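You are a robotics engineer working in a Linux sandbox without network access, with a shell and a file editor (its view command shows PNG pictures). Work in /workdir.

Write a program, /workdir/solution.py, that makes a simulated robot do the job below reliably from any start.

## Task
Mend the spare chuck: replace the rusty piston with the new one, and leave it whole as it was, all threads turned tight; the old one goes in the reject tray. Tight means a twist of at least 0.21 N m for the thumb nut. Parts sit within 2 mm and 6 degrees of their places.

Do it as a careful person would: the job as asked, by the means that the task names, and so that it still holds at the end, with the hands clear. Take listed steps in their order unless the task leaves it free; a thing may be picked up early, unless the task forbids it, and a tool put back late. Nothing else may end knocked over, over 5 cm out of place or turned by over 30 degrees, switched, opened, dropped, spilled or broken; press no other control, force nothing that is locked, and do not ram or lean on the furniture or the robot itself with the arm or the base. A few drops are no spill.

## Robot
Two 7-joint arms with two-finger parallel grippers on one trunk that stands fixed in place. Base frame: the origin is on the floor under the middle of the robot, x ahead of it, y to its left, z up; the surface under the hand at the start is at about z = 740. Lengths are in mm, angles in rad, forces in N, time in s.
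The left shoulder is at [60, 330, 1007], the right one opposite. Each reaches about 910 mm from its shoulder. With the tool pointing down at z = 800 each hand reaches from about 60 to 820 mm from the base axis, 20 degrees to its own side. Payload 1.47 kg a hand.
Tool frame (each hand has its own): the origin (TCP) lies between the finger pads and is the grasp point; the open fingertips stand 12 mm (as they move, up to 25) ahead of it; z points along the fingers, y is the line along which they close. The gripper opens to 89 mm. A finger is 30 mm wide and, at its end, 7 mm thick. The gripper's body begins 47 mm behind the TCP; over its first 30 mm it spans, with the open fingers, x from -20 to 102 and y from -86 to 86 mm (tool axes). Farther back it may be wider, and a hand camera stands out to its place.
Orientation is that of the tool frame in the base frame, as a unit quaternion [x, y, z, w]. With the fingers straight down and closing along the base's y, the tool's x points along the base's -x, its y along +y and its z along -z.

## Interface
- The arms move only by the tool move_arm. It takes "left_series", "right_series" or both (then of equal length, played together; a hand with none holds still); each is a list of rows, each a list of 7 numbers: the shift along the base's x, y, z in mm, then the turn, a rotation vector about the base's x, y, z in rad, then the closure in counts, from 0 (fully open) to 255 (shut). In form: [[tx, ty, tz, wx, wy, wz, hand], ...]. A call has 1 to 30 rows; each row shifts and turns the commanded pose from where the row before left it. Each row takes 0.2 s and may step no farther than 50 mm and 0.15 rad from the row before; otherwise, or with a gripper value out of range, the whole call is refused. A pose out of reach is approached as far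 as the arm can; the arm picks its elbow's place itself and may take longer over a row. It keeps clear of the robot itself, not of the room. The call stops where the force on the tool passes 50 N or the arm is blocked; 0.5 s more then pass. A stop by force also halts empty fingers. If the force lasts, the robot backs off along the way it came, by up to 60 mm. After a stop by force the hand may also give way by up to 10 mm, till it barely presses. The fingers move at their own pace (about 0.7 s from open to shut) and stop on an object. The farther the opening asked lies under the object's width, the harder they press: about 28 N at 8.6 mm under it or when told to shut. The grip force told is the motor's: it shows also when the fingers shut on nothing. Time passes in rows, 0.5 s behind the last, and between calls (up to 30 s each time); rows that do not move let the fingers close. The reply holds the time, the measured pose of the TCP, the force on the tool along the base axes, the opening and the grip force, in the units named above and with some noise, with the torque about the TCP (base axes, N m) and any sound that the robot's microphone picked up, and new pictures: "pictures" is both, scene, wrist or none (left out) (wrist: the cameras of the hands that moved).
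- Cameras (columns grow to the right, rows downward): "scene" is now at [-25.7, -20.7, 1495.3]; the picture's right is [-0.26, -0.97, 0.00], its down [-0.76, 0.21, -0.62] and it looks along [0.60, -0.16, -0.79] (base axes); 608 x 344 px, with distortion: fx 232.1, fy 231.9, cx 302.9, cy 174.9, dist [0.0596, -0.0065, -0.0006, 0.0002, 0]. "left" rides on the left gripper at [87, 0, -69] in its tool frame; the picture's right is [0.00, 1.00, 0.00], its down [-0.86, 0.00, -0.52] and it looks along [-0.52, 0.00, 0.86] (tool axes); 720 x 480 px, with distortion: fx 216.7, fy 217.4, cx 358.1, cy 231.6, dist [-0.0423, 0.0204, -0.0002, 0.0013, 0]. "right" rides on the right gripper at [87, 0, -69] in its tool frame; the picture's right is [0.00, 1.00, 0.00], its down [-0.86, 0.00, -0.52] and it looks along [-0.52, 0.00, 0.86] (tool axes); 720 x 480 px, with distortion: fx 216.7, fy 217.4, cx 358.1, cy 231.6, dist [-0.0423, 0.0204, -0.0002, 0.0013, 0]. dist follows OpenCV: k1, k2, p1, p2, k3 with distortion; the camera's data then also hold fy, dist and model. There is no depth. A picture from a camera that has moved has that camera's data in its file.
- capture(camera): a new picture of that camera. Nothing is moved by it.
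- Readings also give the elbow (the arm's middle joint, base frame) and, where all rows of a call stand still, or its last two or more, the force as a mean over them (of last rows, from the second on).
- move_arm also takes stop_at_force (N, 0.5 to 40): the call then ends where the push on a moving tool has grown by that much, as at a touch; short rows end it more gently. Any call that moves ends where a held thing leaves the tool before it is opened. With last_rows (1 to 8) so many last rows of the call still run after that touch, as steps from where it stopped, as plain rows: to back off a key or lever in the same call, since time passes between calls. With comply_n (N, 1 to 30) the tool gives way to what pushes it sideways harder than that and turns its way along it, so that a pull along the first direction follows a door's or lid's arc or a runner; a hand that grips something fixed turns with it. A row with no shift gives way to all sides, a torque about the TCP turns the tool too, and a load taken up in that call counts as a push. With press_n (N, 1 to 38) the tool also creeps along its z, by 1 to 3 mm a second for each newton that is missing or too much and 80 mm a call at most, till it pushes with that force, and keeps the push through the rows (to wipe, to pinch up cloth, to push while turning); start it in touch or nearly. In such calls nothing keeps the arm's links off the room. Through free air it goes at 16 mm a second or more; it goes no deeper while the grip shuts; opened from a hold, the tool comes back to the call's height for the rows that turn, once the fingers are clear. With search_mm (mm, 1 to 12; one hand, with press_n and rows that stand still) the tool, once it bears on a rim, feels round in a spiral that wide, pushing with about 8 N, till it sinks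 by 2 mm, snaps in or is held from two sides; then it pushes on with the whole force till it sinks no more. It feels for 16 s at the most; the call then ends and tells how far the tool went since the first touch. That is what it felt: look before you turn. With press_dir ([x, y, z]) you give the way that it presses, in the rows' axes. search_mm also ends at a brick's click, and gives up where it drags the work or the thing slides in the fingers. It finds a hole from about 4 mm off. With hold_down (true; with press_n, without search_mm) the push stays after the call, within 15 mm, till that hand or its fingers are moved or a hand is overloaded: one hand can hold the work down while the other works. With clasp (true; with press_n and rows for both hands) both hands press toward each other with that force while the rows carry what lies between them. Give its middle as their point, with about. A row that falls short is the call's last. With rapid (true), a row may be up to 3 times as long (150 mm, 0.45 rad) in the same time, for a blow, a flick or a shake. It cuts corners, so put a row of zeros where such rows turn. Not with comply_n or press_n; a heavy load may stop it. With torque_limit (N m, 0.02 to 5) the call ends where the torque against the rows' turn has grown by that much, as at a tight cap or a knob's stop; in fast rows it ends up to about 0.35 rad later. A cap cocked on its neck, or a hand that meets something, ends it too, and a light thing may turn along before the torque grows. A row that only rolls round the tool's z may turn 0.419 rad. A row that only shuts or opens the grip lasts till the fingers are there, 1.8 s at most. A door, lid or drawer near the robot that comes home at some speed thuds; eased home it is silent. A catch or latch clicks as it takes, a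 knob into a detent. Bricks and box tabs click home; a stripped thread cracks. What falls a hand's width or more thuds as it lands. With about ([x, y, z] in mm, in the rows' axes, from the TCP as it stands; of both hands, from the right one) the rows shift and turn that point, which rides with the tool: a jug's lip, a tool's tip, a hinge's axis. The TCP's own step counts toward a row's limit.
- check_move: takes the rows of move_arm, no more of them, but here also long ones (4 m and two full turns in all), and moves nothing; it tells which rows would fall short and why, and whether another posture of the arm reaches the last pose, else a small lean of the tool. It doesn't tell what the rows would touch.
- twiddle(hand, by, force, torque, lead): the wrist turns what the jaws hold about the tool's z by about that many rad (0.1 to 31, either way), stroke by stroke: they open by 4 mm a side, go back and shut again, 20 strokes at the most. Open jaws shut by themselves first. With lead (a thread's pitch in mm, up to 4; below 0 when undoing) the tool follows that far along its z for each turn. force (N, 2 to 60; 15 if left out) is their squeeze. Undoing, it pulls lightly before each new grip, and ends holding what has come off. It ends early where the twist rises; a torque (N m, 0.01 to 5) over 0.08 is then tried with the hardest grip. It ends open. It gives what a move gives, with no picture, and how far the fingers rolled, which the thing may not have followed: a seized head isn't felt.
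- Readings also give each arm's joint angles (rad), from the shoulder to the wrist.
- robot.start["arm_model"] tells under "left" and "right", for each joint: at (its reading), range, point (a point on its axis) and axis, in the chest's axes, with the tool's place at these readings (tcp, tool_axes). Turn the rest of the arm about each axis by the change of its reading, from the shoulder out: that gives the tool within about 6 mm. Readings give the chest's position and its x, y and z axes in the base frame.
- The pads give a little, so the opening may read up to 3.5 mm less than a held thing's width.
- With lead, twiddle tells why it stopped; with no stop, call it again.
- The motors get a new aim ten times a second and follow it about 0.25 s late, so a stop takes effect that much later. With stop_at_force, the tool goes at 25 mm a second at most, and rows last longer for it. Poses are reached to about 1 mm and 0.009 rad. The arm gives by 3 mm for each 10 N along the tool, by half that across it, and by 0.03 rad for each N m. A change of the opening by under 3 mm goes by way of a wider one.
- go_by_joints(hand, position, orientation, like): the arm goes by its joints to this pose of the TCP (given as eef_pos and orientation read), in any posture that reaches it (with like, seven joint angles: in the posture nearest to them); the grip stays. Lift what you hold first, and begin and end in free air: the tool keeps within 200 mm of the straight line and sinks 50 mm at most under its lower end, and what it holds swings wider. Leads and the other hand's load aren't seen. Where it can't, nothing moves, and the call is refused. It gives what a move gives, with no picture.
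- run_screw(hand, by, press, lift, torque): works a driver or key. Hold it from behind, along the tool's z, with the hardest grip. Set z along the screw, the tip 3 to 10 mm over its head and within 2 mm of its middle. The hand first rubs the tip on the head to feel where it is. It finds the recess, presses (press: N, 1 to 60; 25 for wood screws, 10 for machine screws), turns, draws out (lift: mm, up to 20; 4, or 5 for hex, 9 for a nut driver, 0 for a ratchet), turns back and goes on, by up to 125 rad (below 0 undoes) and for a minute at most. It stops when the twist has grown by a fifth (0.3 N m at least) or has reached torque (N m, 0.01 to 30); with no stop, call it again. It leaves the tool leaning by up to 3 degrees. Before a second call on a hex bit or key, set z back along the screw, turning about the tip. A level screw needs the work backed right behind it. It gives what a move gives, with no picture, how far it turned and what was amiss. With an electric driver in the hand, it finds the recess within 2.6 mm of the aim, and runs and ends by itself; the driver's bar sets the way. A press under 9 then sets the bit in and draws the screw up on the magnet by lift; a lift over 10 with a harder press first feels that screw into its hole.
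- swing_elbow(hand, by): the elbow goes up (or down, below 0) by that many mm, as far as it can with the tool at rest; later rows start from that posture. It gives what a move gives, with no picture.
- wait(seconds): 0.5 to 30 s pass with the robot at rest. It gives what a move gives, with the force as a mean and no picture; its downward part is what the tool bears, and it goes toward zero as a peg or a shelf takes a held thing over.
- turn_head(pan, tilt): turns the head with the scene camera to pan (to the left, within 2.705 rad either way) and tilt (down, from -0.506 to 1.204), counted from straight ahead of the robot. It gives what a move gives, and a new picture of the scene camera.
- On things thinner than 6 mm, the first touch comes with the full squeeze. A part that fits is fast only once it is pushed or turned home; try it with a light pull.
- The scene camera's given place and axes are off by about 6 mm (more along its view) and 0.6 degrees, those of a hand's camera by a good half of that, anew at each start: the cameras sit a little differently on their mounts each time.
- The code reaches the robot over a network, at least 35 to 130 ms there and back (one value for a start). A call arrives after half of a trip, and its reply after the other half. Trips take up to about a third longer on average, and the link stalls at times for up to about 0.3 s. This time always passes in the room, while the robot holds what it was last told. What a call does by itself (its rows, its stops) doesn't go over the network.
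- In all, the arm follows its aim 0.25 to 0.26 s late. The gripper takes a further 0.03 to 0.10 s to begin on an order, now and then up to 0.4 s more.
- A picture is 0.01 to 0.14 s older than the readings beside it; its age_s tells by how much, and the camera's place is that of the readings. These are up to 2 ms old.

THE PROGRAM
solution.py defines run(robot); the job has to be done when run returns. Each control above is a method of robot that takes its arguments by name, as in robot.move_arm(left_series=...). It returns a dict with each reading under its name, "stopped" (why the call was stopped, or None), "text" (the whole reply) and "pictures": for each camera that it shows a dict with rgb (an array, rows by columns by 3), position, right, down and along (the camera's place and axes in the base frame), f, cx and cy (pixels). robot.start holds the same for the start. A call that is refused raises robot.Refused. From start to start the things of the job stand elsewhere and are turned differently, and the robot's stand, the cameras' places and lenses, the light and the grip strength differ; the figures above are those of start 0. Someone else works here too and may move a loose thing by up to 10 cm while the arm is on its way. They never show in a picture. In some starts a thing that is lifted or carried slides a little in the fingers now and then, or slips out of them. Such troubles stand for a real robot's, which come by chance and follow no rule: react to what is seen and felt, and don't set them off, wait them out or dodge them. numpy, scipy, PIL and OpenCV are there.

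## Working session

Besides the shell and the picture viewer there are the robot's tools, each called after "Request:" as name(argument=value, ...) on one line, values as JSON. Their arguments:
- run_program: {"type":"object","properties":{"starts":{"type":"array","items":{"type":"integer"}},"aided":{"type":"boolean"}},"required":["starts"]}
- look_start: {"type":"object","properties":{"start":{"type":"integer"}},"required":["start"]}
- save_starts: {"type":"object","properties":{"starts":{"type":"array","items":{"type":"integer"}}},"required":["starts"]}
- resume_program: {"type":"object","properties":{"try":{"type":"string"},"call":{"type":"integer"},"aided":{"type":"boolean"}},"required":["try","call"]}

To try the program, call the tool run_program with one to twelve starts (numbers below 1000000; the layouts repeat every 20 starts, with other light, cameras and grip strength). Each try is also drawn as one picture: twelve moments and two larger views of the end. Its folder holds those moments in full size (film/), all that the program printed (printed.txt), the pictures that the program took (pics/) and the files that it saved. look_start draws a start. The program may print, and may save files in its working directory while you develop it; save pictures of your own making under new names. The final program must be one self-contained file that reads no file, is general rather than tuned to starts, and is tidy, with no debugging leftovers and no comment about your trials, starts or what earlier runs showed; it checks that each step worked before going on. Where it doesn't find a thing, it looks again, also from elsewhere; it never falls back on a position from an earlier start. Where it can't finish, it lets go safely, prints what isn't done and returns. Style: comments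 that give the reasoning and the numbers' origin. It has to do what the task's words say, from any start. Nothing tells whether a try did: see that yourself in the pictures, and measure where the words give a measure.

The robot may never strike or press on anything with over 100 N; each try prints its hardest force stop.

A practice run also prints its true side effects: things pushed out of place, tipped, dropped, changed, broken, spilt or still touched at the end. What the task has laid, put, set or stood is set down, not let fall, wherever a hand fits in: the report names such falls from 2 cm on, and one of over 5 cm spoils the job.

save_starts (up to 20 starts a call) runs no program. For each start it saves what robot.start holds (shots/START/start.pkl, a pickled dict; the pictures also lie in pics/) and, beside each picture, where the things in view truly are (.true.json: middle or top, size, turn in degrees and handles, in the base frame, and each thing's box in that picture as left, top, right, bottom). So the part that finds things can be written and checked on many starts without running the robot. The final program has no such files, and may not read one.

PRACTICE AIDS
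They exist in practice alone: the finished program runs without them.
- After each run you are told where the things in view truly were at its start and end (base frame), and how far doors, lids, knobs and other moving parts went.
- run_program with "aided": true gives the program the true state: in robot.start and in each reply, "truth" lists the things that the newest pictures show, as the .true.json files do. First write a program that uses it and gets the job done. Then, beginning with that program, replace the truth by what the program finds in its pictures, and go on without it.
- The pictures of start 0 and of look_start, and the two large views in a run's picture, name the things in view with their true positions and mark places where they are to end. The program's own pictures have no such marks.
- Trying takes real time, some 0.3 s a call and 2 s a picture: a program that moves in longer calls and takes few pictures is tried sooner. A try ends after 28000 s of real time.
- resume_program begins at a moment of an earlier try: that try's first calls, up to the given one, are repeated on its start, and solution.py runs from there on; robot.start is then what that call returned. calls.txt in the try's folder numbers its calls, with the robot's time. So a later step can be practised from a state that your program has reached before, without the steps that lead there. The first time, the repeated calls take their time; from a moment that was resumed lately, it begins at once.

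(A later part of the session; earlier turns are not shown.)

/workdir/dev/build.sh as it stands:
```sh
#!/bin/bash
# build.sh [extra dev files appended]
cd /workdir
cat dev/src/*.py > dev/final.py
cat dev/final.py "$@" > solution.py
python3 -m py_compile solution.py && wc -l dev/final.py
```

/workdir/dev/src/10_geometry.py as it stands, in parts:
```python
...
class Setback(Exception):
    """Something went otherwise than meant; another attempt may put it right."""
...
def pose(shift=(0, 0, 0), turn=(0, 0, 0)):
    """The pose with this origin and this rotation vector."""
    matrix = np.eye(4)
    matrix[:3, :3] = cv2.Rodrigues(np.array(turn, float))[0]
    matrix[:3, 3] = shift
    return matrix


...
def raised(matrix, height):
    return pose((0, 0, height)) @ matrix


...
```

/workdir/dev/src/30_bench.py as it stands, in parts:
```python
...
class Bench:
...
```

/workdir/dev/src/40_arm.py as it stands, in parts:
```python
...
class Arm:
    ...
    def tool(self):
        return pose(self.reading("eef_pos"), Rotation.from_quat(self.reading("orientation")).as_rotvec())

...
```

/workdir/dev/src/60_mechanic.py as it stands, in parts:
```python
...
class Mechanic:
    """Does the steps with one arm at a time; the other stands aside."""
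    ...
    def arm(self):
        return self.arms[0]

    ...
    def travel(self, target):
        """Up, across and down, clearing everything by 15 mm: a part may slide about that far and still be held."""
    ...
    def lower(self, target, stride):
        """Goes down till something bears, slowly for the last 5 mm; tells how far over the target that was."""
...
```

Request:
run_program(starts=[34,35,36,37,38,39,40,41,42,43,44,45], aided=true)

```text
start 34: the program ran to its end; ended at 1137 s after 644 calls; force stops 0; side effects: none; picture: runs/021_start34/film.png
truly, at the start (base frame, mm): new piston middle [420.0, 109.0, 764.0], turned -159.0 degrees; chuck cover middle [560.0, -50.0, 791.0], turned -90.0 degrees; thumb nut middle [560.0, 10.0, 799.0], turned -90.0 degrees; thumb nut middle [560.0, -110.0, 799.0], turned -90.0 degrees; rusty piston middle [560.0, -50.0, 784.0], turned -90.0 degrees; reject tray top [535.0, -300.0, 744.0], turned -90.0 degrees; reject tray middle [535.0, -300.0, 752.0], turned -90.0 degrees; leaflet middle [840.0, -179.0, 873.0], turned -75.0 degrees
truly, at the end (base frame, mm): new piston middle [560.0, -50.0, 784.0], turned -179.0 degrees; chuck cover middle [561.0, -49.0, 791.0], turned -90.0 degrees; thumb nut middle [560.0, 10.0, 799.0], turned -139.0 degrees; thumb nut middle [560.0, -110.0, 799.0], turned 76.0 degrees; rusty piston middle [535.0, -299.0, 767.0], turned -110.0 degrees; reject tray top [535.0, -300.0, 744.0], turned -90.0 degrees; reject tray middle [535.0, -300.0, 752.0], turned -90.0 degrees; leaflet middle [840.0, -179.0, 873.0], turned -75.0 degrees
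Setback: the cover slipped out of the fingers.
Setback: the thumb nut slipped out of the fingers.
Setback: the fingers did not close on the thumb nut.
Setback: the thumb nut needs another grip.
Setback: the thumb nut could not be set down quite upright.
Setback: the thumb nut needs another grip.
Setback: the thumb nut could not be set down quite upright.
Setback: the thumb nut slipped out of the fingers.
Setback: the thumb nut needs another grip.
Setback: the thumb nut could not be set down quite upright.
A thumb nut is turned tight with 0.35 N m.
A thumb nut is turned tight with 0.41 N m.
The chuck is mended and the rusty piston is in the reject tray.

start 35: the program ran to its end; ended at 990 s after 546 calls; force stops 0; side effects: pc nut1 on the floor; picture: runs/021_start35/film.png
truly, at the start (base frame, mm): new piston middle [431.0, -6.0, 764.0], turned -152.0 degrees; chuck cover middle [560.0, 0.0, 791.0], turned -90.0 degrees; thumb nut middle [560.0, 60.0, 799.0], turned -90.0 degrees; thumb nut middle [560.0, -60.0, 799.0], turned -90.0 degrees; rusty piston middle [560.0, 0.0, 784.0], turned -90.0 degrees; reject tray top [535.0, -250.0, 744.0], turned -90.0 degrees; reject tray middle [535.0, -250.0, 752.0], turned -90.0 degrees; leaflet middle [816.0, 76.0, 873.0], turned -104.0 degrees
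truly, at the end (base frame, mm): new piston middle [560.0, 0.0, 784.0], turned -148.0 degrees; chuck cover middle [561.0, 0.0, 791.0], turned -90.0 degrees; thumb nut middle [560.0, -60.0, 799.0], turned 160.0 degrees; rusty piston middle [535.0, -215.0, 767.0], turned -90.0 degrees; reject tray top [535.0, -250.0, 744.0], turned -90.0 degrees; leaflet middle [816.0, 76.0, 873.0], turned -104.0 degrees; reject tray middle [535.0, -250.0, 752.0], turned -90.0 degrees
Setback: the new piston is not where it was expected.
Setback: the spring pack slipped out of the fingers.
Setback: the spring pack slipped out of the fingers.
A thumb nut is turned tight with 0.33 N m.
Setback: the thumb nut slipped out of the fingers.
Setback: the thumb nut needs another grip.
Setback: the thumb nut could not be set down quite upright.
Setback: the thumb nut slipped out of the fingers.
Setback: the thumb nut slipped out of the fingers.
^^^^
<run_path>._Abort: the thumb nut is nowhere to be seen

start 36: the program ran to its end; ended at 888 s after 523 calls; force stops 0; side effects: none; picture: runs/021_start36/film.png
truly, at the start (base frame, mm): new piston middle [440.0, 111.0, 764.0], turned -152.0 degrees; chuck cover middle [560.0, 50.0, 791.0], turned -90.0 degrees; thumb nut middle [560.0, 110.0, 799.0], turned -90.0 degrees; thumb nut middle [560.0, -10.0, 799.0], turned -90.0 degrees; rusty piston middle [560.0, 50.0, 784.0], turned -90.0 degrees; reject tray top [535.0, -200.0, 744.0], turned -90.0 degrees; reject tray middle [535.0, -200.0, 752.0], turned -90.0 degrees
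truly, at the end (base frame, mm): new piston middle [561.0, 50.0, 784.0], turned -153.0 degrees; chuck cover middle [561.0, 50.0, 791.0], turned -90.0 degrees; thumb nut middle [560.0, 110.0, 799.0], turned -131.0 degrees; thumb nut middle [560.0, -10.0, 799.0], turned 155.0 degrees; rusty piston middle [519.0, -200.0, 767.0], turned -33.0 degrees; reject tray top [535.0, -200.0, 744.0], turned -90.0 degrees; reject tray middle [535.0, -200.0, 752.0], turned -90.0 degrees; leaflet middle [835.0, -72.0, 873.0], turned -109.0 degrees
Setback: the spring pack slipped out of the fingers.
Setback: the rusty piston slipped out of the fingers.
Setback: the rusty piston slipped out of the fingers.
Setback: the rusty piston slipped out of the fingers.
Setback: the rusty piston slipped out of the fingers.
A thumb nut is turned tight with 0.34 N m.
A thumb nut is turned tight with 0.36 N m.
The chuck is mended and the rusty piston is in the reject tray.

start 37: the program ran to its end; ended at 1074 s after 595 calls; force stops 0; side effects: none; picture: runs/021_start37/film.png
truly, at the start (base frame, mm): new piston middle [453.0, 26.0, 764.0], turned -6.0 degrees; chuck cover middle [610.0, 0.0, 791.0], turned -90.0 degrees; thumb nut middle [610.0, 60.0, 799.0], turned -90.0 degrees; thumb nut middle [610.0, -60.0, 799.0], turned -90.0 degrees; rusty piston middle [610.0, 0.0, 784.0], turned -90.0 degrees; reject tray top [585.0, -250.0, 744.0], turned -90.0 degrees; reject tray middle [585.0, -250.0, 752.0], turned -90.0 degrees
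truly, at the end (base frame, mm): new piston middle [610.0, -1.0, 784.0], turned 3.0 degrees; chuck cover middle [610.0, -1.0, 791.0], turned 90.0 degrees; thumb nut middle [610.0, 60.0, 799.0], turned -96.0 degrees; thumb nut middle [610.0, -60.0, 799.0], turned 169.0 degrees; rusty piston middle [570.0, -214.0, 767.0], turned 100.0 degrees; reject tray top [585.0, -250.0, 744.0], turned -90.0 degrees; reject tray middle [585.0, -250.0, 752.0], turned -90.0 degrees
Setback: the cover slipped out of the fingers.
Setback: the spring pack slipped out of the fingers.
Setback: the new piston slipped out of the fingers.
Setback: the new piston slipped out of the fingers.
Setback: the cover needs another grip.
Setback: the cover slipped out of the fingers.
Setback: the cover slipped out of the fingers.
Setback: the cover needs another grip.
Setback: the cover slipped out of the fingers.
Setback: the cover needs another grip.
A thumb nut is turned tight with 0.33 N m.
A thumb nut is turned tight with 0.34 N m.
The chuck is mended and the rusty piston is in the reject tray.

start 38: the program ran to its end; ended at 940 s after 532 calls; force stops 0; side effects: none; picture: runs/021_start38/film.png
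truly, at the start (base frame, mm): new piston middle [454.0, 194.0, 764.0], turned 89.0 degrees; chuck cover middle [610.0, 0.0, 791.0], turned -90.0 degrees; thumb nut middle [610.0, 60.0, 799.0], turned -90.0 degrees; thumb nut middle [610.0, -60.0, 799.0], turned -90.0 degrees; rusty piston middle [610.0, 0.0, 784.0], turned -90.0 degrees; reject tray top [585.0, -250.0, 744.0], turned -90.0 degrees; reject tray middle [585.0, -250.0, 752.0], turned -90.0 degrees; leaflet middle [806.0, 64.0, 873.0], turned -87.0 degrees
truly, at the end (base frame, mm): new piston middle [610.0, 0.0, 784.0], turned 60.0 degrees; chuck cover middle [610.0, 1.0, 791.0], turned -90.0 degrees; thumb nut middle [610.0, 60.0, 799.0], turned -106.0 degrees; thumb nut middle [610.0, -60.0, 799.0], turned 36.0 degrees; rusty piston middle [584.0, -249.0, 767.0], turned -110.0 degrees; reject tray top [585.0, -250.0, 744.0], turned -90.0 degrees; reject tray middle [585.0, -250.0, 752.0], turned -90.0 degrees; leaflet middle [806.0, 64.0, 873.0], turned -87.0 degrees
Setback: the spring pack slipped out of the fingers.
Setback: the rusty piston slipped out of the fingers.
Setback: the rusty piston slipped out of the fingers.
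Setback: the rusty piston slipped out of the fingers.
Setback: the rusty piston slipped out of the fingers.
A thumb nut is turned tight with 0.38 N m.
A thumb nut is turned tight with 0.33 N m.
The chuck is mended and the rusty piston is in the reject tray.

start 39: the program ran to its end; ended at 1199 s after 907 calls; force stops 0; side effects: none; picture: runs/021_start39/film.png
truly, at the start (base frame, mm): new piston middle [468.0, 101.0, 764.0], turned 20.0 degrees; chuck cover middle [610.0, 50.0, 791.0], turned -90.0 degrees; thumb nut middle [610.0, 110.0, 799.0], turned -90.0 degrees; thumb nut middle [610.0, -10.0, 799.0], turned -90.0 degrees; rusty piston middle [610.0, 50.0, 784.0], turned -90.0 degrees; reject tray top [585.0, -200.0, 744.0], turned -90.0 degrees; reject tray middle [585.0, -200.0, 752.0], turned -90.0 degrees
truly, at the end (base frame, mm): new piston middle [610.0, 50.0, 784.0], turned 21.0 degrees; chuck cover middle [610.0, 50.0, 791.0], turned -90.0 degrees; thumb nut middle [610.0, 110.0, 799.0], turned 151.0 degrees; thumb nut middle [610.0, -10.0, 799.0], turned 171.0 degrees; rusty piston middle [585.0, -166.0, 767.0], turned 126.0 degrees; reject tray top [586.0, -200.0, 744.0], turned -90.0 degrees; reject tray middle [586.0, -200.0, 752.0], turned -90.0 degrees; leaflet middle [899.0, 109.0, 873.0], turned -88.0 degrees
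Setback: the thumb nut slipped out of the fingers.
Setback: the spring pack slipped out of the fingers.
Setback: the rusty piston slipped out of the fingers.
Setback: the rusty piston slipped out of the fingers.
Setback: the fingers did not close on the rusty piston.
Setback: the rusty piston needs another grip.
Setback: the rusty piston slipped out of the fingers.
Setback: the fingers did not close on the rusty piston.
Setback: the fingers did not close on the rusty piston.
Setback: the rusty piston needs another grip.
Setback: the rusty piston could not be set down quite upright.
A thumb nut is turned tight with 0.35 N m.
A thumb nut is turned tight with 0.33 N m.
The chuck is mended and the rusty piston is in the reject tray.

start 40: the program ran to its end; ended at 984 s after 564 calls; force stops 0; side effects: none; picture: runs/021_start40/film.png
truly, at the start (base frame, mm): new piston middle [527.0, -99.0, 764.0], turned -76.0 degrees; chuck cover middle [610.0, 0.0, 791.0], turned -90.0 degrees; thumb nut middle [610.0, 60.0, 799.0], turned -90.0 degrees; thumb nut middle [610.0, -60.0, 799.0], turned -90.0 degrees; rusty piston middle [610.0, 0.0, 784.0], turned -90.0 degrees; reject tray top [585.0, -250.0, 744.0], turned -90.0 degrees; reject tray middle [585.0, -250.0, 752.0], turned -90.0 degrees
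truly, at the end (base frame, mm): new piston middle [610.0, -1.0, 784.0], turned -66.0 degrees; chuck cover middle [611.0, 0.0, 791.0], turned -90.0 degrees; thumb nut middle [610.0, 60.0, 799.0], turned 155.0 degrees; thumb nut middle [610.0, -60.0, 799.0], turned 152.0 degrees; rusty piston middle [569.0, -216.0, 767.0], turned -30.0 degrees; reject tray top [585.0, -250.0, 744.0], turned -90.0 degrees; reject tray middle [585.0, -250.0, 752.0], turned -90.0 degrees; leaflet middle [834.0, 51.0, 873.0], turned -77.0 degrees
Setback: the thumb nut slipped out of the fingers.
Setback: the spring pack slipped out of the fingers.
Setback: the spring pack slipped out of the fingers.
Setback: the rusty piston slipped out of the fingers.
Setback: the spring pack slipped out of the fingers.
Setback: the thumb nut is not where it was expected.
Setback: the thumb nut needs another grip.
Setback: the thumb nut could not be set down quite upright.
A thumb nut is turned tight with 0.34 N m.
A thumb nut is turned tight with 0.38 N m.
The chuck is mended and the rusty piston is in the reject tray.

start 41: the program ran to its end; ended at 1225 s after 811 calls; force stops 0; side effects: none; picture: runs/021_start41/film.png
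truly, at the start (base frame, mm): new piston middle [695.0, 161.0, 764.0], turned 148.0 degrees; chuck cover middle [560.0, 50.0, 791.0], turned -90.0 degrees; thumb nut middle [560.0, 110.0, 799.0], turned -90.0 degrees; thumb nut middle [560.0, -10.0, 799.0], turned -90.0 degrees; rusty piston middle [560.0, 50.0, 784.0], turned -90.0 degrees; reject tray top [535.0, -200.0, 744.0], turned -90.0 degrees; reject tray middle [535.0, -200.0, 752.0], turned -90.0 degrees
truly, at the end (base frame, mm): new piston middle [560.0, 50.0, 784.0], turned 135.0 degrees; chuck cover middle [560.0, 49.0, 791.0], turned -90.0 degrees; thumb nut middle [560.0, 110.0, 799.0], turned 162.0 degrees; thumb nut middle [560.0, -10.0, 799.0], turned 148.0 degrees; rusty piston middle [519.0, -202.0, 767.0], turned -155.0 degrees; reject tray top [535.0, -200.0, 744.0], turned -90.0 degrees; reject tray middle [535.0, -200.0, 752.0], turned -90.0 degrees; leaflet middle [863.0, 99.0, 873.0], turned -96.0 degrees
Setback: the rusty piston slipped out of the fingers.
Setback: the rusty piston needs another grip.
Setback: the rusty piston slipped out of the fingers.
Setback: the rusty piston needs another grip.
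Setback: the rusty piston could not be set down quite upright.
Setback: the fingers did not close on the rusty piston.
Setback: the rusty piston slipped out of the fingers.
Setback: the spring pack is not where it was expected.
Setback: the spring pack slipped out of the fingers.
Setback: the spring pack needs another grip.
Setback: the spring pack slipped out of the fingers.
Setback: the spring pack needs another grip.
Setback: the spring pack could not be set down quite upright.
A thumb nut is turned tight with 0.35 N m.
A thumb nut is turned tight with 0.40 N m.
The chuck is mended and the rusty piston is in the reject tray.

start 42: the program ran to its end; ended at 1205 s after 633 calls; force stops 0; side effects: none; picture: runs/021_start42/film.png
truly, at the start (base frame, mm): new piston middle [359.0, 139.0, 764.0], turned 89.0 degrees; chuck cover middle [560.0, 100.0, 791.0], turned -90.0 degrees; thumb nut middle [560.0, 160.0, 799.0], turned -90.0 degrees; thumb nut middle [560.0, 40.0, 799.0], turned -90.0 degrees; rusty piston middle [560.0, 100.0, 784.0], turned -90.0 degrees; reject tray top [535.0, -150.0, 744.0], turned -90.0 degrees; reject tray middle [535.0, -150.0, 752.0], turned -90.0 degrees; leaflet middle [817.0, 122.0, 873.0], turned -93.0 degrees
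truly, at the end (base frame, mm): new piston middle [560.0, 100.0, 784.0], turned 99.0 degrees; chuck cover middle [560.0, 99.0, 791.0], turned -90.0 degrees; thumb nut middle [560.0, 160.0, 799.0], turned -103.0 degrees; thumb nut middle [560.0, 40.0, 799.0], turned 65.0 degrees; rusty piston middle [535.0, -149.0, 767.0], turned -110.0 degrees; reject tray top [535.0, -150.0, 744.0], turned -90.0 degrees; reject tray middle [535.0, -150.0, 752.0], turned -90.0 degrees; leaflet middle [817.0, 122.0, 873.0], turned -93.0 degrees
Setback: the thumb nut slipped out of the fingers.
Setback: the thumb nut slipped out of the fingers.
Setback: the thumb nut needs another grip.
Setback: the thumb nut could not be set down quite upright.
Setback: the thumb nut slipped out of the fingers.
Setback: the thumb nut needs another grip.
Setback: the thumb nut could not be set down quite upright.
Setback: the thumb nut slipped out of the fingers.
Setback: the thumb nut slipped out of the fingers.
Setback: the thumb nut needs another grip.
Setback: the thumb nut could not be set down quite upright.
A thumb nut is turned tight with 0.36 N m.
A thumb nut is turned tight with 0.37 N m.
The chuck is mended and the rusty piston is in the reject tray.

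start 43: the program ran to its end; ended at 949 s after 547 calls; force stops 0; side effects: none; picture: runs/021_start43/film.png
truly, at the start (base frame, mm): new piston middle [491.0, 117.0, 764.0], turned -114.0 degrees; chuck cover middle [610.0, 100.0, 791.0], turned -90.0 degrees; thumb nut middle [610.0, 160.0, 799.0], turned -90.0 degrees; thumb nut middle [610.0, 40.0, 799.0], turned -90.0 degrees; rusty piston middle [610.0, 100.0, 784.0], turned -90.0 degrees; reject tray top [585.0, -150.0, 744.0], turned -90.0 degrees; reject tray middle [585.0, -150.0, 752.0], turned -90.0 degrees; leaflet middle [794.0, 55.0, 873.0], turned -79.0 degrees
truly, at the end (base frame, mm): new piston middle [610.0, 100.0, 784.0], turned -118.0 degrees; chuck cover middle [610.0, 99.0, 791.0], turned -90.0 degrees; thumb nut middle [610.0, 160.0, 799.0], turned 165.0 degrees; thumb nut middle [610.0, 40.0, 799.0], turned 152.0 degrees; rusty piston middle [570.0, -151.0, 767.0], turned -98.0 degrees; reject tray top [585.0, -150.0, 744.0], turned -90.0 degrees; reject tray middle [585.0, -150.0, 752.0], turned -90.0 degrees; leaflet middle [794.0, 55.0, 873.0], turned -79.0 degrees
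Setback: the rusty piston slipped out of the fingers.
Setback: the rusty piston slipped out of the fingers.
Setback: the new piston slipped out of the fingers.
Setback: the spring pack slipped out of the fingers.
Setback: the spring pack slipped out of the fingers.
A thumb nut is turned tight with 0.38 N m.
A thumb nut is turned tight with 0.36 N m.
The chuck is mended and the rusty piston is in the reject tray.

start 44: the program ran to its end; ended at 911 s after 534 calls; force stops 0; side effects: none; picture: runs/021_start44/film.png
truly, at the start (base frame, mm): new piston middle [441.0, 52.0, 764.0], turned -160.0 degrees; chuck cover middle [560.0, 100.0, 791.0], turned -90.0 degrees; thumb nut middle [560.0, 160.0, 799.0], turned -90.0 degrees; thumb nut middle [560.0, 40.0, 799.0], turned -90.0 degrees; rusty piston middle [560.0, 100.0, 784.0], turned -90.0 degrees; reject tray top [535.0, -150.0, 744.0], turned -90.0 degrees; reject tray middle [535.0, -150.0, 752.0], turned -90.0 degrees
truly, at the end (base frame, mm): new piston middle [560.0, 100.0, 784.0], turned -151.0 degrees; chuck cover middle [560.0, 101.0, 791.0], turned -90.0 degrees; thumb nut middle [560.0, 160.0, 799.0], turned -108.0 degrees; thumb nut middle [560.0, 40.0, 799.0], turned 166.0 degrees; rusty piston middle [535.0, -151.0, 767.0], turned -114.0 degrees; reject tray top [535.0, -150.0, 744.0], turned -90.0 degrees; reject tray middle [535.0, -150.0, 752.0], turned -90.0 degrees; leaflet middle [750.0, 19.0, 873.0], turned -80.0 degrees
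Setback: the rusty piston slipped out of the fingers.
Setback: the rusty piston slipped out of the fingers.
Setback: the rusty piston slipped out of the fingers.
Setback: the rusty piston slipped out of the fingers.
Setback: the rusty piston slipped out of the fingers.
A thumb nut is turned tight with 0.40 N m.
A thumb nut is turned tight with 0.34 N m.
The chuck is mended and the rusty piston is in the reject tray.

start 45: the program ran to its end; ended at 1226 s after 694 calls; force stops 0; side effects: none; picture: runs/021_start45/film.png
truly, at the start (base frame, mm): new piston middle [683.0, 153.0, 764.0], turned -108.0 degrees; chuck cover middle [610.0, 0.0, 791.0], turned -90.0 degrees; thumb nut middle [610.0, 60.0, 799.0], turned -90.0 degrees; thumb nut middle [610.0, -60.0, 799.0], turned -90.0 degrees; rusty piston middle [610.0, 0.0, 784.0], turned -90.0 degrees; reject tray top [585.0, -250.0, 744.0], turned -90.0 degrees; reject tray middle [585.0, -250.0, 752.0], turned -90.0 degrees
truly, at the end (base frame, mm): new piston middle [610.0, 0.0, 784.0], turned -128.0 degrees; chuck cover middle [610.0, 0.0, 791.0], turned -90.0 degrees; thumb nut middle [610.0, 60.0, 799.0], turned 156.0 degrees; thumb nut middle [610.0, -60.0, 799.0], turned -72.0 degrees; rusty piston middle [569.0, -217.0, 767.0], turned 160.0 degrees; reject tray top [585.0, -250.0, 744.0], turned -90.0 degrees; reject tray middle [585.0, -250.0, 752.0], turned -90.0 degrees; leaflet middle [877.0, -129.0, 873.0], turned -102.0 degrees
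Setback: the thumb nut slipped out of the fingers.
Setback: the thumb nut needs another grip.
Setback: the thumb nut could not be set down quite upright.
Setback: the thumb nut needs another grip.
Setback: the thumb nut could not be set down quite upright.
Setback: the thumb nut slipped out of the fingers.
Setback: the thumb nut needs another grip.
Setback: the thumb nut could not be set down quite upright.
Setback: the thumb nut needs another grip.
Setback: the thumb nut slipped out of the fingers.
Setback: the thumb nut needs another grip.
Setback: the thumb nut slipped out of the fingers.
Setback: the thumb nut needs another grip.
Setback: the thumb nut could not be set down quite upright.
Setback: the thumb nut slipped out of the fingers.
A thumb nut is turned tight with 0.37 N m.
A thumb nut is turned tight with 0.41 N m.
The chuck is mended and the rusty piston is in the reject tray.
```

```bash
cd /workdir && grep -n "FORCED\|SETBACK" runs/021_start35/log.txt; n=$(grep -n "FORCED" runs/021_start35/log.txt | tail -1 | cut -d: -f1); sed -n "$((n-8)),$((n+32))p" runs/021_start35/log.txt | cut -c1-260
```

```text
368:[ 182  359.9]     SETBACK the new piston is not where it was expected
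462:[ 226  433.8]       FORCED DROP spring pack row 0 [ 0.08  0.29 76.95]
472:[ 232  443.2]       SETBACK the spring pack slipped out of the fingers
526:[ 257  485.7]       FORCED DROP spring pack row 1 [ 0.07  0.35 72.94]
537:[ 264  495.8]       SETBACK the spring pack slipped out of the fingers
784:[ 399  715.4]         FORCED DROP thumb nut row 10 [92.14 67.95 75.  ]
788:[ 402  721.4]         SETBACK the thumb nut slipped out of the fingers
845:[ 435  766.1]       SETBACK the thumb nut needs another grip
865:[ 443  780.5]       SETBACK the thumb nut could not be set down quite upright
919:[ 471  827.3]         FORCED DROP thumb nut row 15 [60. -0. 75.]
923:[ 474  834.4]         SETBACK the thumb nut slipped out of the fingers
973:[ 499  876.8]         FORCED DROP thumb nut row 16 [60.83  0.29 70.  ]
977:[ 502  883.8]         SETBACK the thumb nut slipped out of the fingers
1060:[ 546  989.5]   SETBACK the thumb nut is nowhere to be seen
[ 496  873.2]       . l 1 [ 0.03 -0.19  0.08  0.   -0.   -0.  ]  -> [546.5, 67.8, 818.5] F [0.3, 0.3, -0.5] M [0.02, 0.0, -0.01] op 44.1 0.1 J7 -2.046 [-0.3  0.7  0.9]  
[ 497  874.4]     . l 1 [0. 0. 0. 0. 0. 0.]  -> [546.6, 67.6, 818.8] F [-0.13, 0.26, 0.22] M [0.0, -0.01, 0.03] op 30.0 27.8 J7 -2.039 [-0.3  0.7  0.9]  
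[ 498  875.4]     . l 2 [0. 0. 0. 0. 0. 0.] {'pictures': 'wrist'} -> [546.6, 67.5, 818.7] F [-0.1, 0.08, 0.02] M [0.01, 0.0, -0.01] op 30.0 28.2 J7 -2.039 [-0.3  0.7  0.9]  
[ 498  875.4]     FIT129 NUT 1 [pic97] 1 score 0.72 (546.9,68.0,789.7 tilt 0.0 yaw 10.0) moved [ 0.25  0.47 -0.  ] | thumb nut err [ 0.9  1.  -0.7] tilt 1
[ 499  876.8]     . l 4 [ 0.  0. 12.  0.  0.  0.] {'stop_at_force': 20} -> [546.8, 67.4, 831.0] F [-0.3, -0.8, -0.9] M [0.02, 0.0, 0.01] op 30.0 28.1 J7 -2.053 [-0.3  0.7  0.9]  
[ 499  876.8]   > line_up [(560.1,60.5,790.0 tilt 0.0 yaw -160.1)..14]
[ 499  876.8]     > carry_over [(560.1,60.5,790.0 tilt 0.0 yaw -160.1)..14] 70 0.030
[ 499  876.8]       > travel (559.6,60.8,839.0 tilt 179.5 yaw 99.7)
[ 499  876.8]         FORCED DROP thumb nut row 16 [60.83  0.29 70.  ]
[ 500  881.5]         . l 19 [12.81 -6.65  7.98 -0.03  0.03  4.71]  -> [559.5, 61.0, 839.9] F [-0.03, -0.14, 0.24] M [-0.01, 0.03, -0.01] op 36.6 0.1 J7 2.276 [0.4 0.5 0.1]  
[ 501  882.4]         . l 1 [0. 0. 0. 0. 0. 0.]  -> [559.4, 61.0, 840.0] F [0.23, 0.27, -0.29] M [0.01, -0.02, 0.0] op 17.6 0.0 J7 2.276 [0.4 0.5 0.1]  {'heard': 'thud'}
[ 502  883.8]         . l 4 [0. 0. 0. 0. 0. 0.]  -> [559.4, 61.0, 840.0] F [-0.17, -0.15, -0.09] M [0.01, 0.05, 0.05] op 17.6 0.0 J7 2.276 [0.4 0.5 0.1]  {'heard': 'thud'}
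[ 502  883.8]         SETBACK the thumb nut slipped out of the fingers
[ 502  883.8] > recover 
[ 503  884.6]   . l 1 [ 0.  0. 12.  0.  0.  0.]  -> [558.6, 60.3, 851.4] F [-0.2, 0.3, -0.5] M [-0.01, 0.0, -0.04] op 17.6 0.1 J7 2.276 [0.4 0.4 0.1]  
[ 504  885.8]   . l 1 [0. 0. 0. 0. 0. 0.]  -> [558.7, 60.1, 852.3] F [0.04, -0.02, -0.05] M [-0.04, 0.04, 0.01] op 88.9 0.0 J7 2.276 [0.4 0.4 0.1]  
[ 504  885.8] > search thumb nut
[ 504  885.8]   > travel (490.0,190.9,980.0 tilt 180.0 yaw -158.3)
[ 505  890.5]     . l 20 [-68.66 130.76 127.7    0.    -0.01  -4.5 ]  -> [490.7, 191.3, 977.5] F [-0.1, -0.4, 0.6] M [0.01, 0.02, 0.0] op 88.9 0.1 J7 -2.635 [-1.  -0.2  1.2]  
[ 506  891.5]   . l 2 [0. 0. 0. 0. 0. 0.] {'pictures': 'wrist'} -> [490.9, 191.1, 977.8] F [-0.28, 0.11, 0.11] M [-0.02, -0.01, -0.02] op 88.9 0.0 J7 -2.632 [-1.  -0.2  1.2]  
[ 506  891.5]   > travel (490.0,-69.1,980.0 tilt 180.0 yaw 176.8)
[ 507  894.2]     . l 10 [  -0.86 -260.24    2.2     0.      0.     -0.43]  -> [489.6, -67.7, 979.6] F [1.0, -0.5, -0.2] M [0.02, -0.01, -0.03] op 88.9 0.1 J7 -2.751 [-1.7 -0.6  2.1]  
[ 508  895.1]   . l 2 [0. 0. 0. 0. 0. 0.] {'pictures': 'wrist'} -> [489.5, -67.4, 980.0] F [0.09, -0.25, -0.27] M [0.01, -0.01, 0.0] op 88.9 0.1 J7 -2.751 [-1.7 -0.6  2.1]  
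[ 508  895.1]   > travel (490.0,60.9,980.0 tilt 180.0 yaw -172.4)
[ 509  897.2]     . l 7 [  0.54 128.26   0.     0.    -0.     0.19]  -> [491.2, 60.4, 980.9] F [-0.4, 0.5, 0.1] M [0.0, -0.03, 0.0] op 88.9 0.1 J7 -2.67 [-1.5 -0.3  1.9]  
[ 510  898.1]   . l 2 [0. 0. 0. 0. 0. 0.] {'pictures': 'wrist'} -> [491.1, 60.3, 980.8] F [0.06, 0.38, -0.09] M [0.01, 0.0, -0.03] op 88.9 0.1 J7 -2.67 [-1.5 -0.3  1.9]  
[ 510  898.1]   < sightings thumb nut [pic98,pic99,pic100] = [] 
[ 510  898.1]   > travel (560.0,60.9,860.0 tilt 180.0 yaw -154.3)
[ 511  900.5]     . l 7 [  68.94    0.56 -120.8    -0.      0.01    0.32]  -> [558.3, 62.7, 858.5] F [1.1, -0.7, -0.1] M [0.01, -0.02, 0.01] op 88.9 0.1 J7 -2.616 [-1.8 -0.7  2.1]  
[ 512  901.5]   . l 2 [0. 0. 0. 0. 0. 0.] {'pictures': 'wrist'} -> [558.3, 62.4, 858.9] F [-0.09, 0.02, -0.31] M [0.04, -0.01, 0.01] op 88.9 0.0 J7 -2.616 [-1.8 -0.7  2.1]  
[ 512  901.5]   > travel (560.0,60.9,860.0 tilt 180.0 yaw -28.3)
[ 513  904.1]     . l 10 [ 1.74 -1.54  1.1   0.   -0.01  2.2 ]  -> [560.9, 59.3, 861.3] F [-0.8, -0.2, -0.3] M [-0.01, 0.03, -0.01] op 88.9 0.0 J7 -0.569 [-1.7 -1.   1.8]  
[ 514  905.1]   . l 2 [0. 0. 0. 0. 0. 0.] {'pictures': 'wrist'} -> [560.8, 59.3, 861.3] F [0.15, -0.28, -0.09] M [0.0, 0.0, 0.02] op 88.9 0.1 J7 -0.569 [-1.7 -1.   1.8]  
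[ 514  905.1]   > travel (560.0,60.9,860.0 tilt 180.0 yaw 97.8)
[ 515  907.7]     . l 10 [-0.76  1.56 -1.3  -0.    0.    2.2 ]  -> [559.9, 60.8, 859.5] F [-0.9, 0.5, -0.6] M [-0.02, 0.01, -0.01] op 88.9 0.2 J7 1.541 [-1.7 -1.2  1.7]  
[ 516  908.7]   . l 2 [0. 0. 0. 0. 0. 0.] {'pictures': 'wrist'} -> [560.0, 60.8, 859.6] F [-0.18, 0.3, -0.07] M [0.02, 0.05, 0.02] op 88.9 0.0 J7 1.539 [-1.7 -1.2  1.7]  
[ 516  908.7]     < sightings thumb nut [pic101,pic102,pic103] = [(200.0,-260.0,740.0 tilt 0.0 yaw 0.0),(200.0,-60.0,740.0 tilt 0.0 yaw 0.0),(200.0,-95.0,740.0 tilt 0.0 yaw 0.0),..5] 
[ 516  908.7]   < recognise thumb nut [pic101,pic102,pic103] (560.0,60.9,740.0 tilt 0.0 yaw -79.9) = False cpu 10.7
[ 516  908.7]   FIT130 thumb nut [pic101,pic102,pic103] 124 score 0.26 (575.6,57.2,819.1 tilt 127.6 yaw 104.5) | chuck cov err [ 7.  57.2 22.2] tilt 0
[ 516  908.7]   > travel (370.0,390.9,980.0 tilt 180.0 yaw -129.3)
[ 517  925.1]     . l 25 [-189.96  330.06  120.4     0.01   -0.     -3.96]  -> [369.0, 391.2, 980.6] F [0.2, 0.7, -0.2] M [0.01, 0.02, 0.0] op 88.9 0.1 J7 -2.85 [-1.  -0.7  0.6]  
```

```bash
cd /workdir && cat > dev/giveup.py <<'E'


# ===== exercise the exit =====
MOST_SETBACKS_IN_A_ROW = 2
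_run0 = run
def run(robot):
    case = [t for t in (robot.start['truth'] if isinstance(robot.start['truth'], list) else robot.start['truth']['things']) if t['name'].startswith('chuck cov')][0]['centre'][1]
    if case < -25:
        def fail(s, part, target): s.lower(raised(target, 24), 2); raise Setback("test: does not go home")
        Mechanic.push_home = fail
    elif case < 25:
        m, r = Bench.measure, Bench.recognise
        Bench.measure = lambda s, t, *a, **k: False if t is s.new else m(s, t, *a, **k)
        Bench.recognise = lambda s, t, *a, **k: False if t is s.new else r(s, t, *a, **k)
    else:
        def fail(s): s.travel(pose((-120, 0, 0)) @ s.arm.tool) if s.arm.tool[0, 3] > 500 else None; raise Setback("test: no parking")
        Mechanic.park = fail
    _run0(robot)
E
dev/build.sh dev/giveup.py
```

```text
1478 dev/final.py
```

Request:
run_program(starts=[34,35,36], aided=true)

```text
start 34: the program ran to its end; ended at 432 s after 237 calls; force stops 0; side effects: none; picture: runs/022_start34/film.png
truly, at the start (base frame, mm): new piston middle [420.0, 109.0, 764.0], turned -159.0 degrees; chuck cover middle [560.0, -50.0, 791.0], turned -90.0 degrees; thumb nut middle [560.0, 10.0, 799.0], turned -90.0 degrees; thumb nut middle [560.0, -110.0, 799.0], turned -90.0 degrees; rusty piston middle [560.0, -50.0, 784.0], turned -90.0 degrees; reject tray top [535.0, -300.0, 744.0], turned -90.0 degrees; reject tray middle [535.0, -300.0, 752.0], turned -90.0 degrees; leaflet middle [840.0, -179.0, 873.0], turned -75.0 degrees
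truly, at the end (base frame, mm): new piston middle [300.0, -49.0, 764.0], turned -177.0 degrees; disc spring pack middle [459.0, -172.0, 751.0], turned -89.0 degrees; chuck cover middle [390.0, -50.0, 751.0], turned -90.0 degrees; thumb nut middle [347.0, 81.0, 749.0], turned -153.0 degrees; thumb nut middle [389.0, -190.0, 749.0], turned -105.0 degrees; rusty piston middle [534.0, -298.0, 767.0], turned -110.0 degrees; reject tray top [535.0, -300.0, 744.0], turned -90.0 degrees; reject tray middle [535.0, -300.0, 752.0], turned -90.0 degrees
Setback: the fingers did not close on the new piston.
Setback: test: does not go home.
Not done: fit the new piston; fit the spring pack; fit the cover; fit the thumb nut; fit the thumb nut; check the finished work.

start 35: the program ran to its end; ended at 368 s after 190 calls; force stops 0; side effects: none; picture: runs/022_start35/film.png
truly, at the start (base frame, mm): new piston middle [431.0, -6.0, 764.0], turned -152.0 degrees; chuck cover middle [560.0, 0.0, 791.0], turned -90.0 degrees; thumb nut middle [560.0, 60.0, 799.0], turned -90.0 degrees; thumb nut middle [560.0, -60.0, 799.0], turned -90.0 degrees; rusty piston middle [560.0, 0.0, 784.0], turned -90.0 degrees; reject tray top [535.0, -250.0, 744.0], turned -90.0 degrees; reject tray middle [535.0, -250.0, 752.0], turned -90.0 degrees; leaflet middle [816.0, 76.0, 873.0], turned -104.0 degrees
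truly, at the end (base frame, mm): new piston middle [431.0, -6.0, 764.0], turned -152.0 degrees; chuck cover middle [560.0, 0.0, 791.0], turned -90.0 degrees; thumb nut middle [560.0, 60.0, 799.0], turned -90.0 degrees; thumb nut middle [560.0, -60.0, 799.0], turned -90.0 degrees; reject tray top [535.0, -250.0, 744.0], turned -90.0 degrees; leaflet middle [816.0, 76.0, 873.0], turned -104.0 degrees; water pump pliers middle [930.0, 459.0, 748.0], turned -99.0 degrees; reject tray middle [535.0, -250.0, 752.0], turned -90.0 degrees
Setback: the new piston is nowhere to be seen.
Setback: the new piston is nowhere to be seen.
Not done: take off the thumb nut; take off the thumb nut; take off the cover; take off the spring pack; put the rusty piston in the reject tray; fit the new piston; fit the spring pack; fit the cover; fit the thumb nut; fit the thumb nut; check the finished work.

start 36: the program ran to its end; ended at 153 s after 71 calls; force stops 0; side effects: none; picture: runs/022_start36/film.png
truly, at the start (base frame, mm): new piston middle [440.0, 111.0, 764.0], turned -152.0 degrees; chuck cover middle [560.0, 50.0, 791.0], turned -90.0 degrees; thumb nut middle [560.0, 110.0, 799.0], turned -90.0 degrees; thumb nut middle [560.0, -10.0, 799.0], turned -90.0 degrees; rusty piston middle [560.0, 50.0, 784.0], turned -90.0 degrees; reject tray top [535.0, -200.0, 744.0], turned -90.0 degrees; reject tray middle [535.0, -200.0, 752.0], turned -90.0 degrees
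truly, at the end (base frame, mm): new piston middle [440.0, 111.0, 764.0], turned -152.0 degrees; chuck cover middle [560.0, 50.0, 791.0], turned -90.0 degrees; thumb nut middle [481.0, 49.0, 749.0], turned -160.0 degrees; thumb nut middle [560.0, -10.0, 799.0], turned -90.0 degrees; rusty piston middle [560.0, 50.0, 784.0], turned -90.0 degrees; reject tray top [535.0, -200.0, 744.0], turned -90.0 degrees; reject tray middle [535.0, -200.0, 752.0], turned -90.0 degrees; leaflet middle [835.0, -72.0, 873.0], turned -109.0 degrees
Setback: test: no parking.
Setback: test: no parking.
Not done: take off the thumb nut; take off the thumb nut; take off the cover; take off the spring pack; put the rusty piston in the reject tray; fit the new piston; fit the spring pack; fit the cover; fit the thumb nut; fit the thumb nut; check the finished work.
```

```bash
cd /workdir && dev/build.sh && cmp solution.py dev/final.py && grep -n -i "truth\|pickle\|open(\|debug\|trial\|start [0-9]\|TODO" solution.py; md5sum solution.py
```

```text
1478 dev/final.py
d8bfda1e637c62ab8aab0843ae77f2b4  solution.py
```

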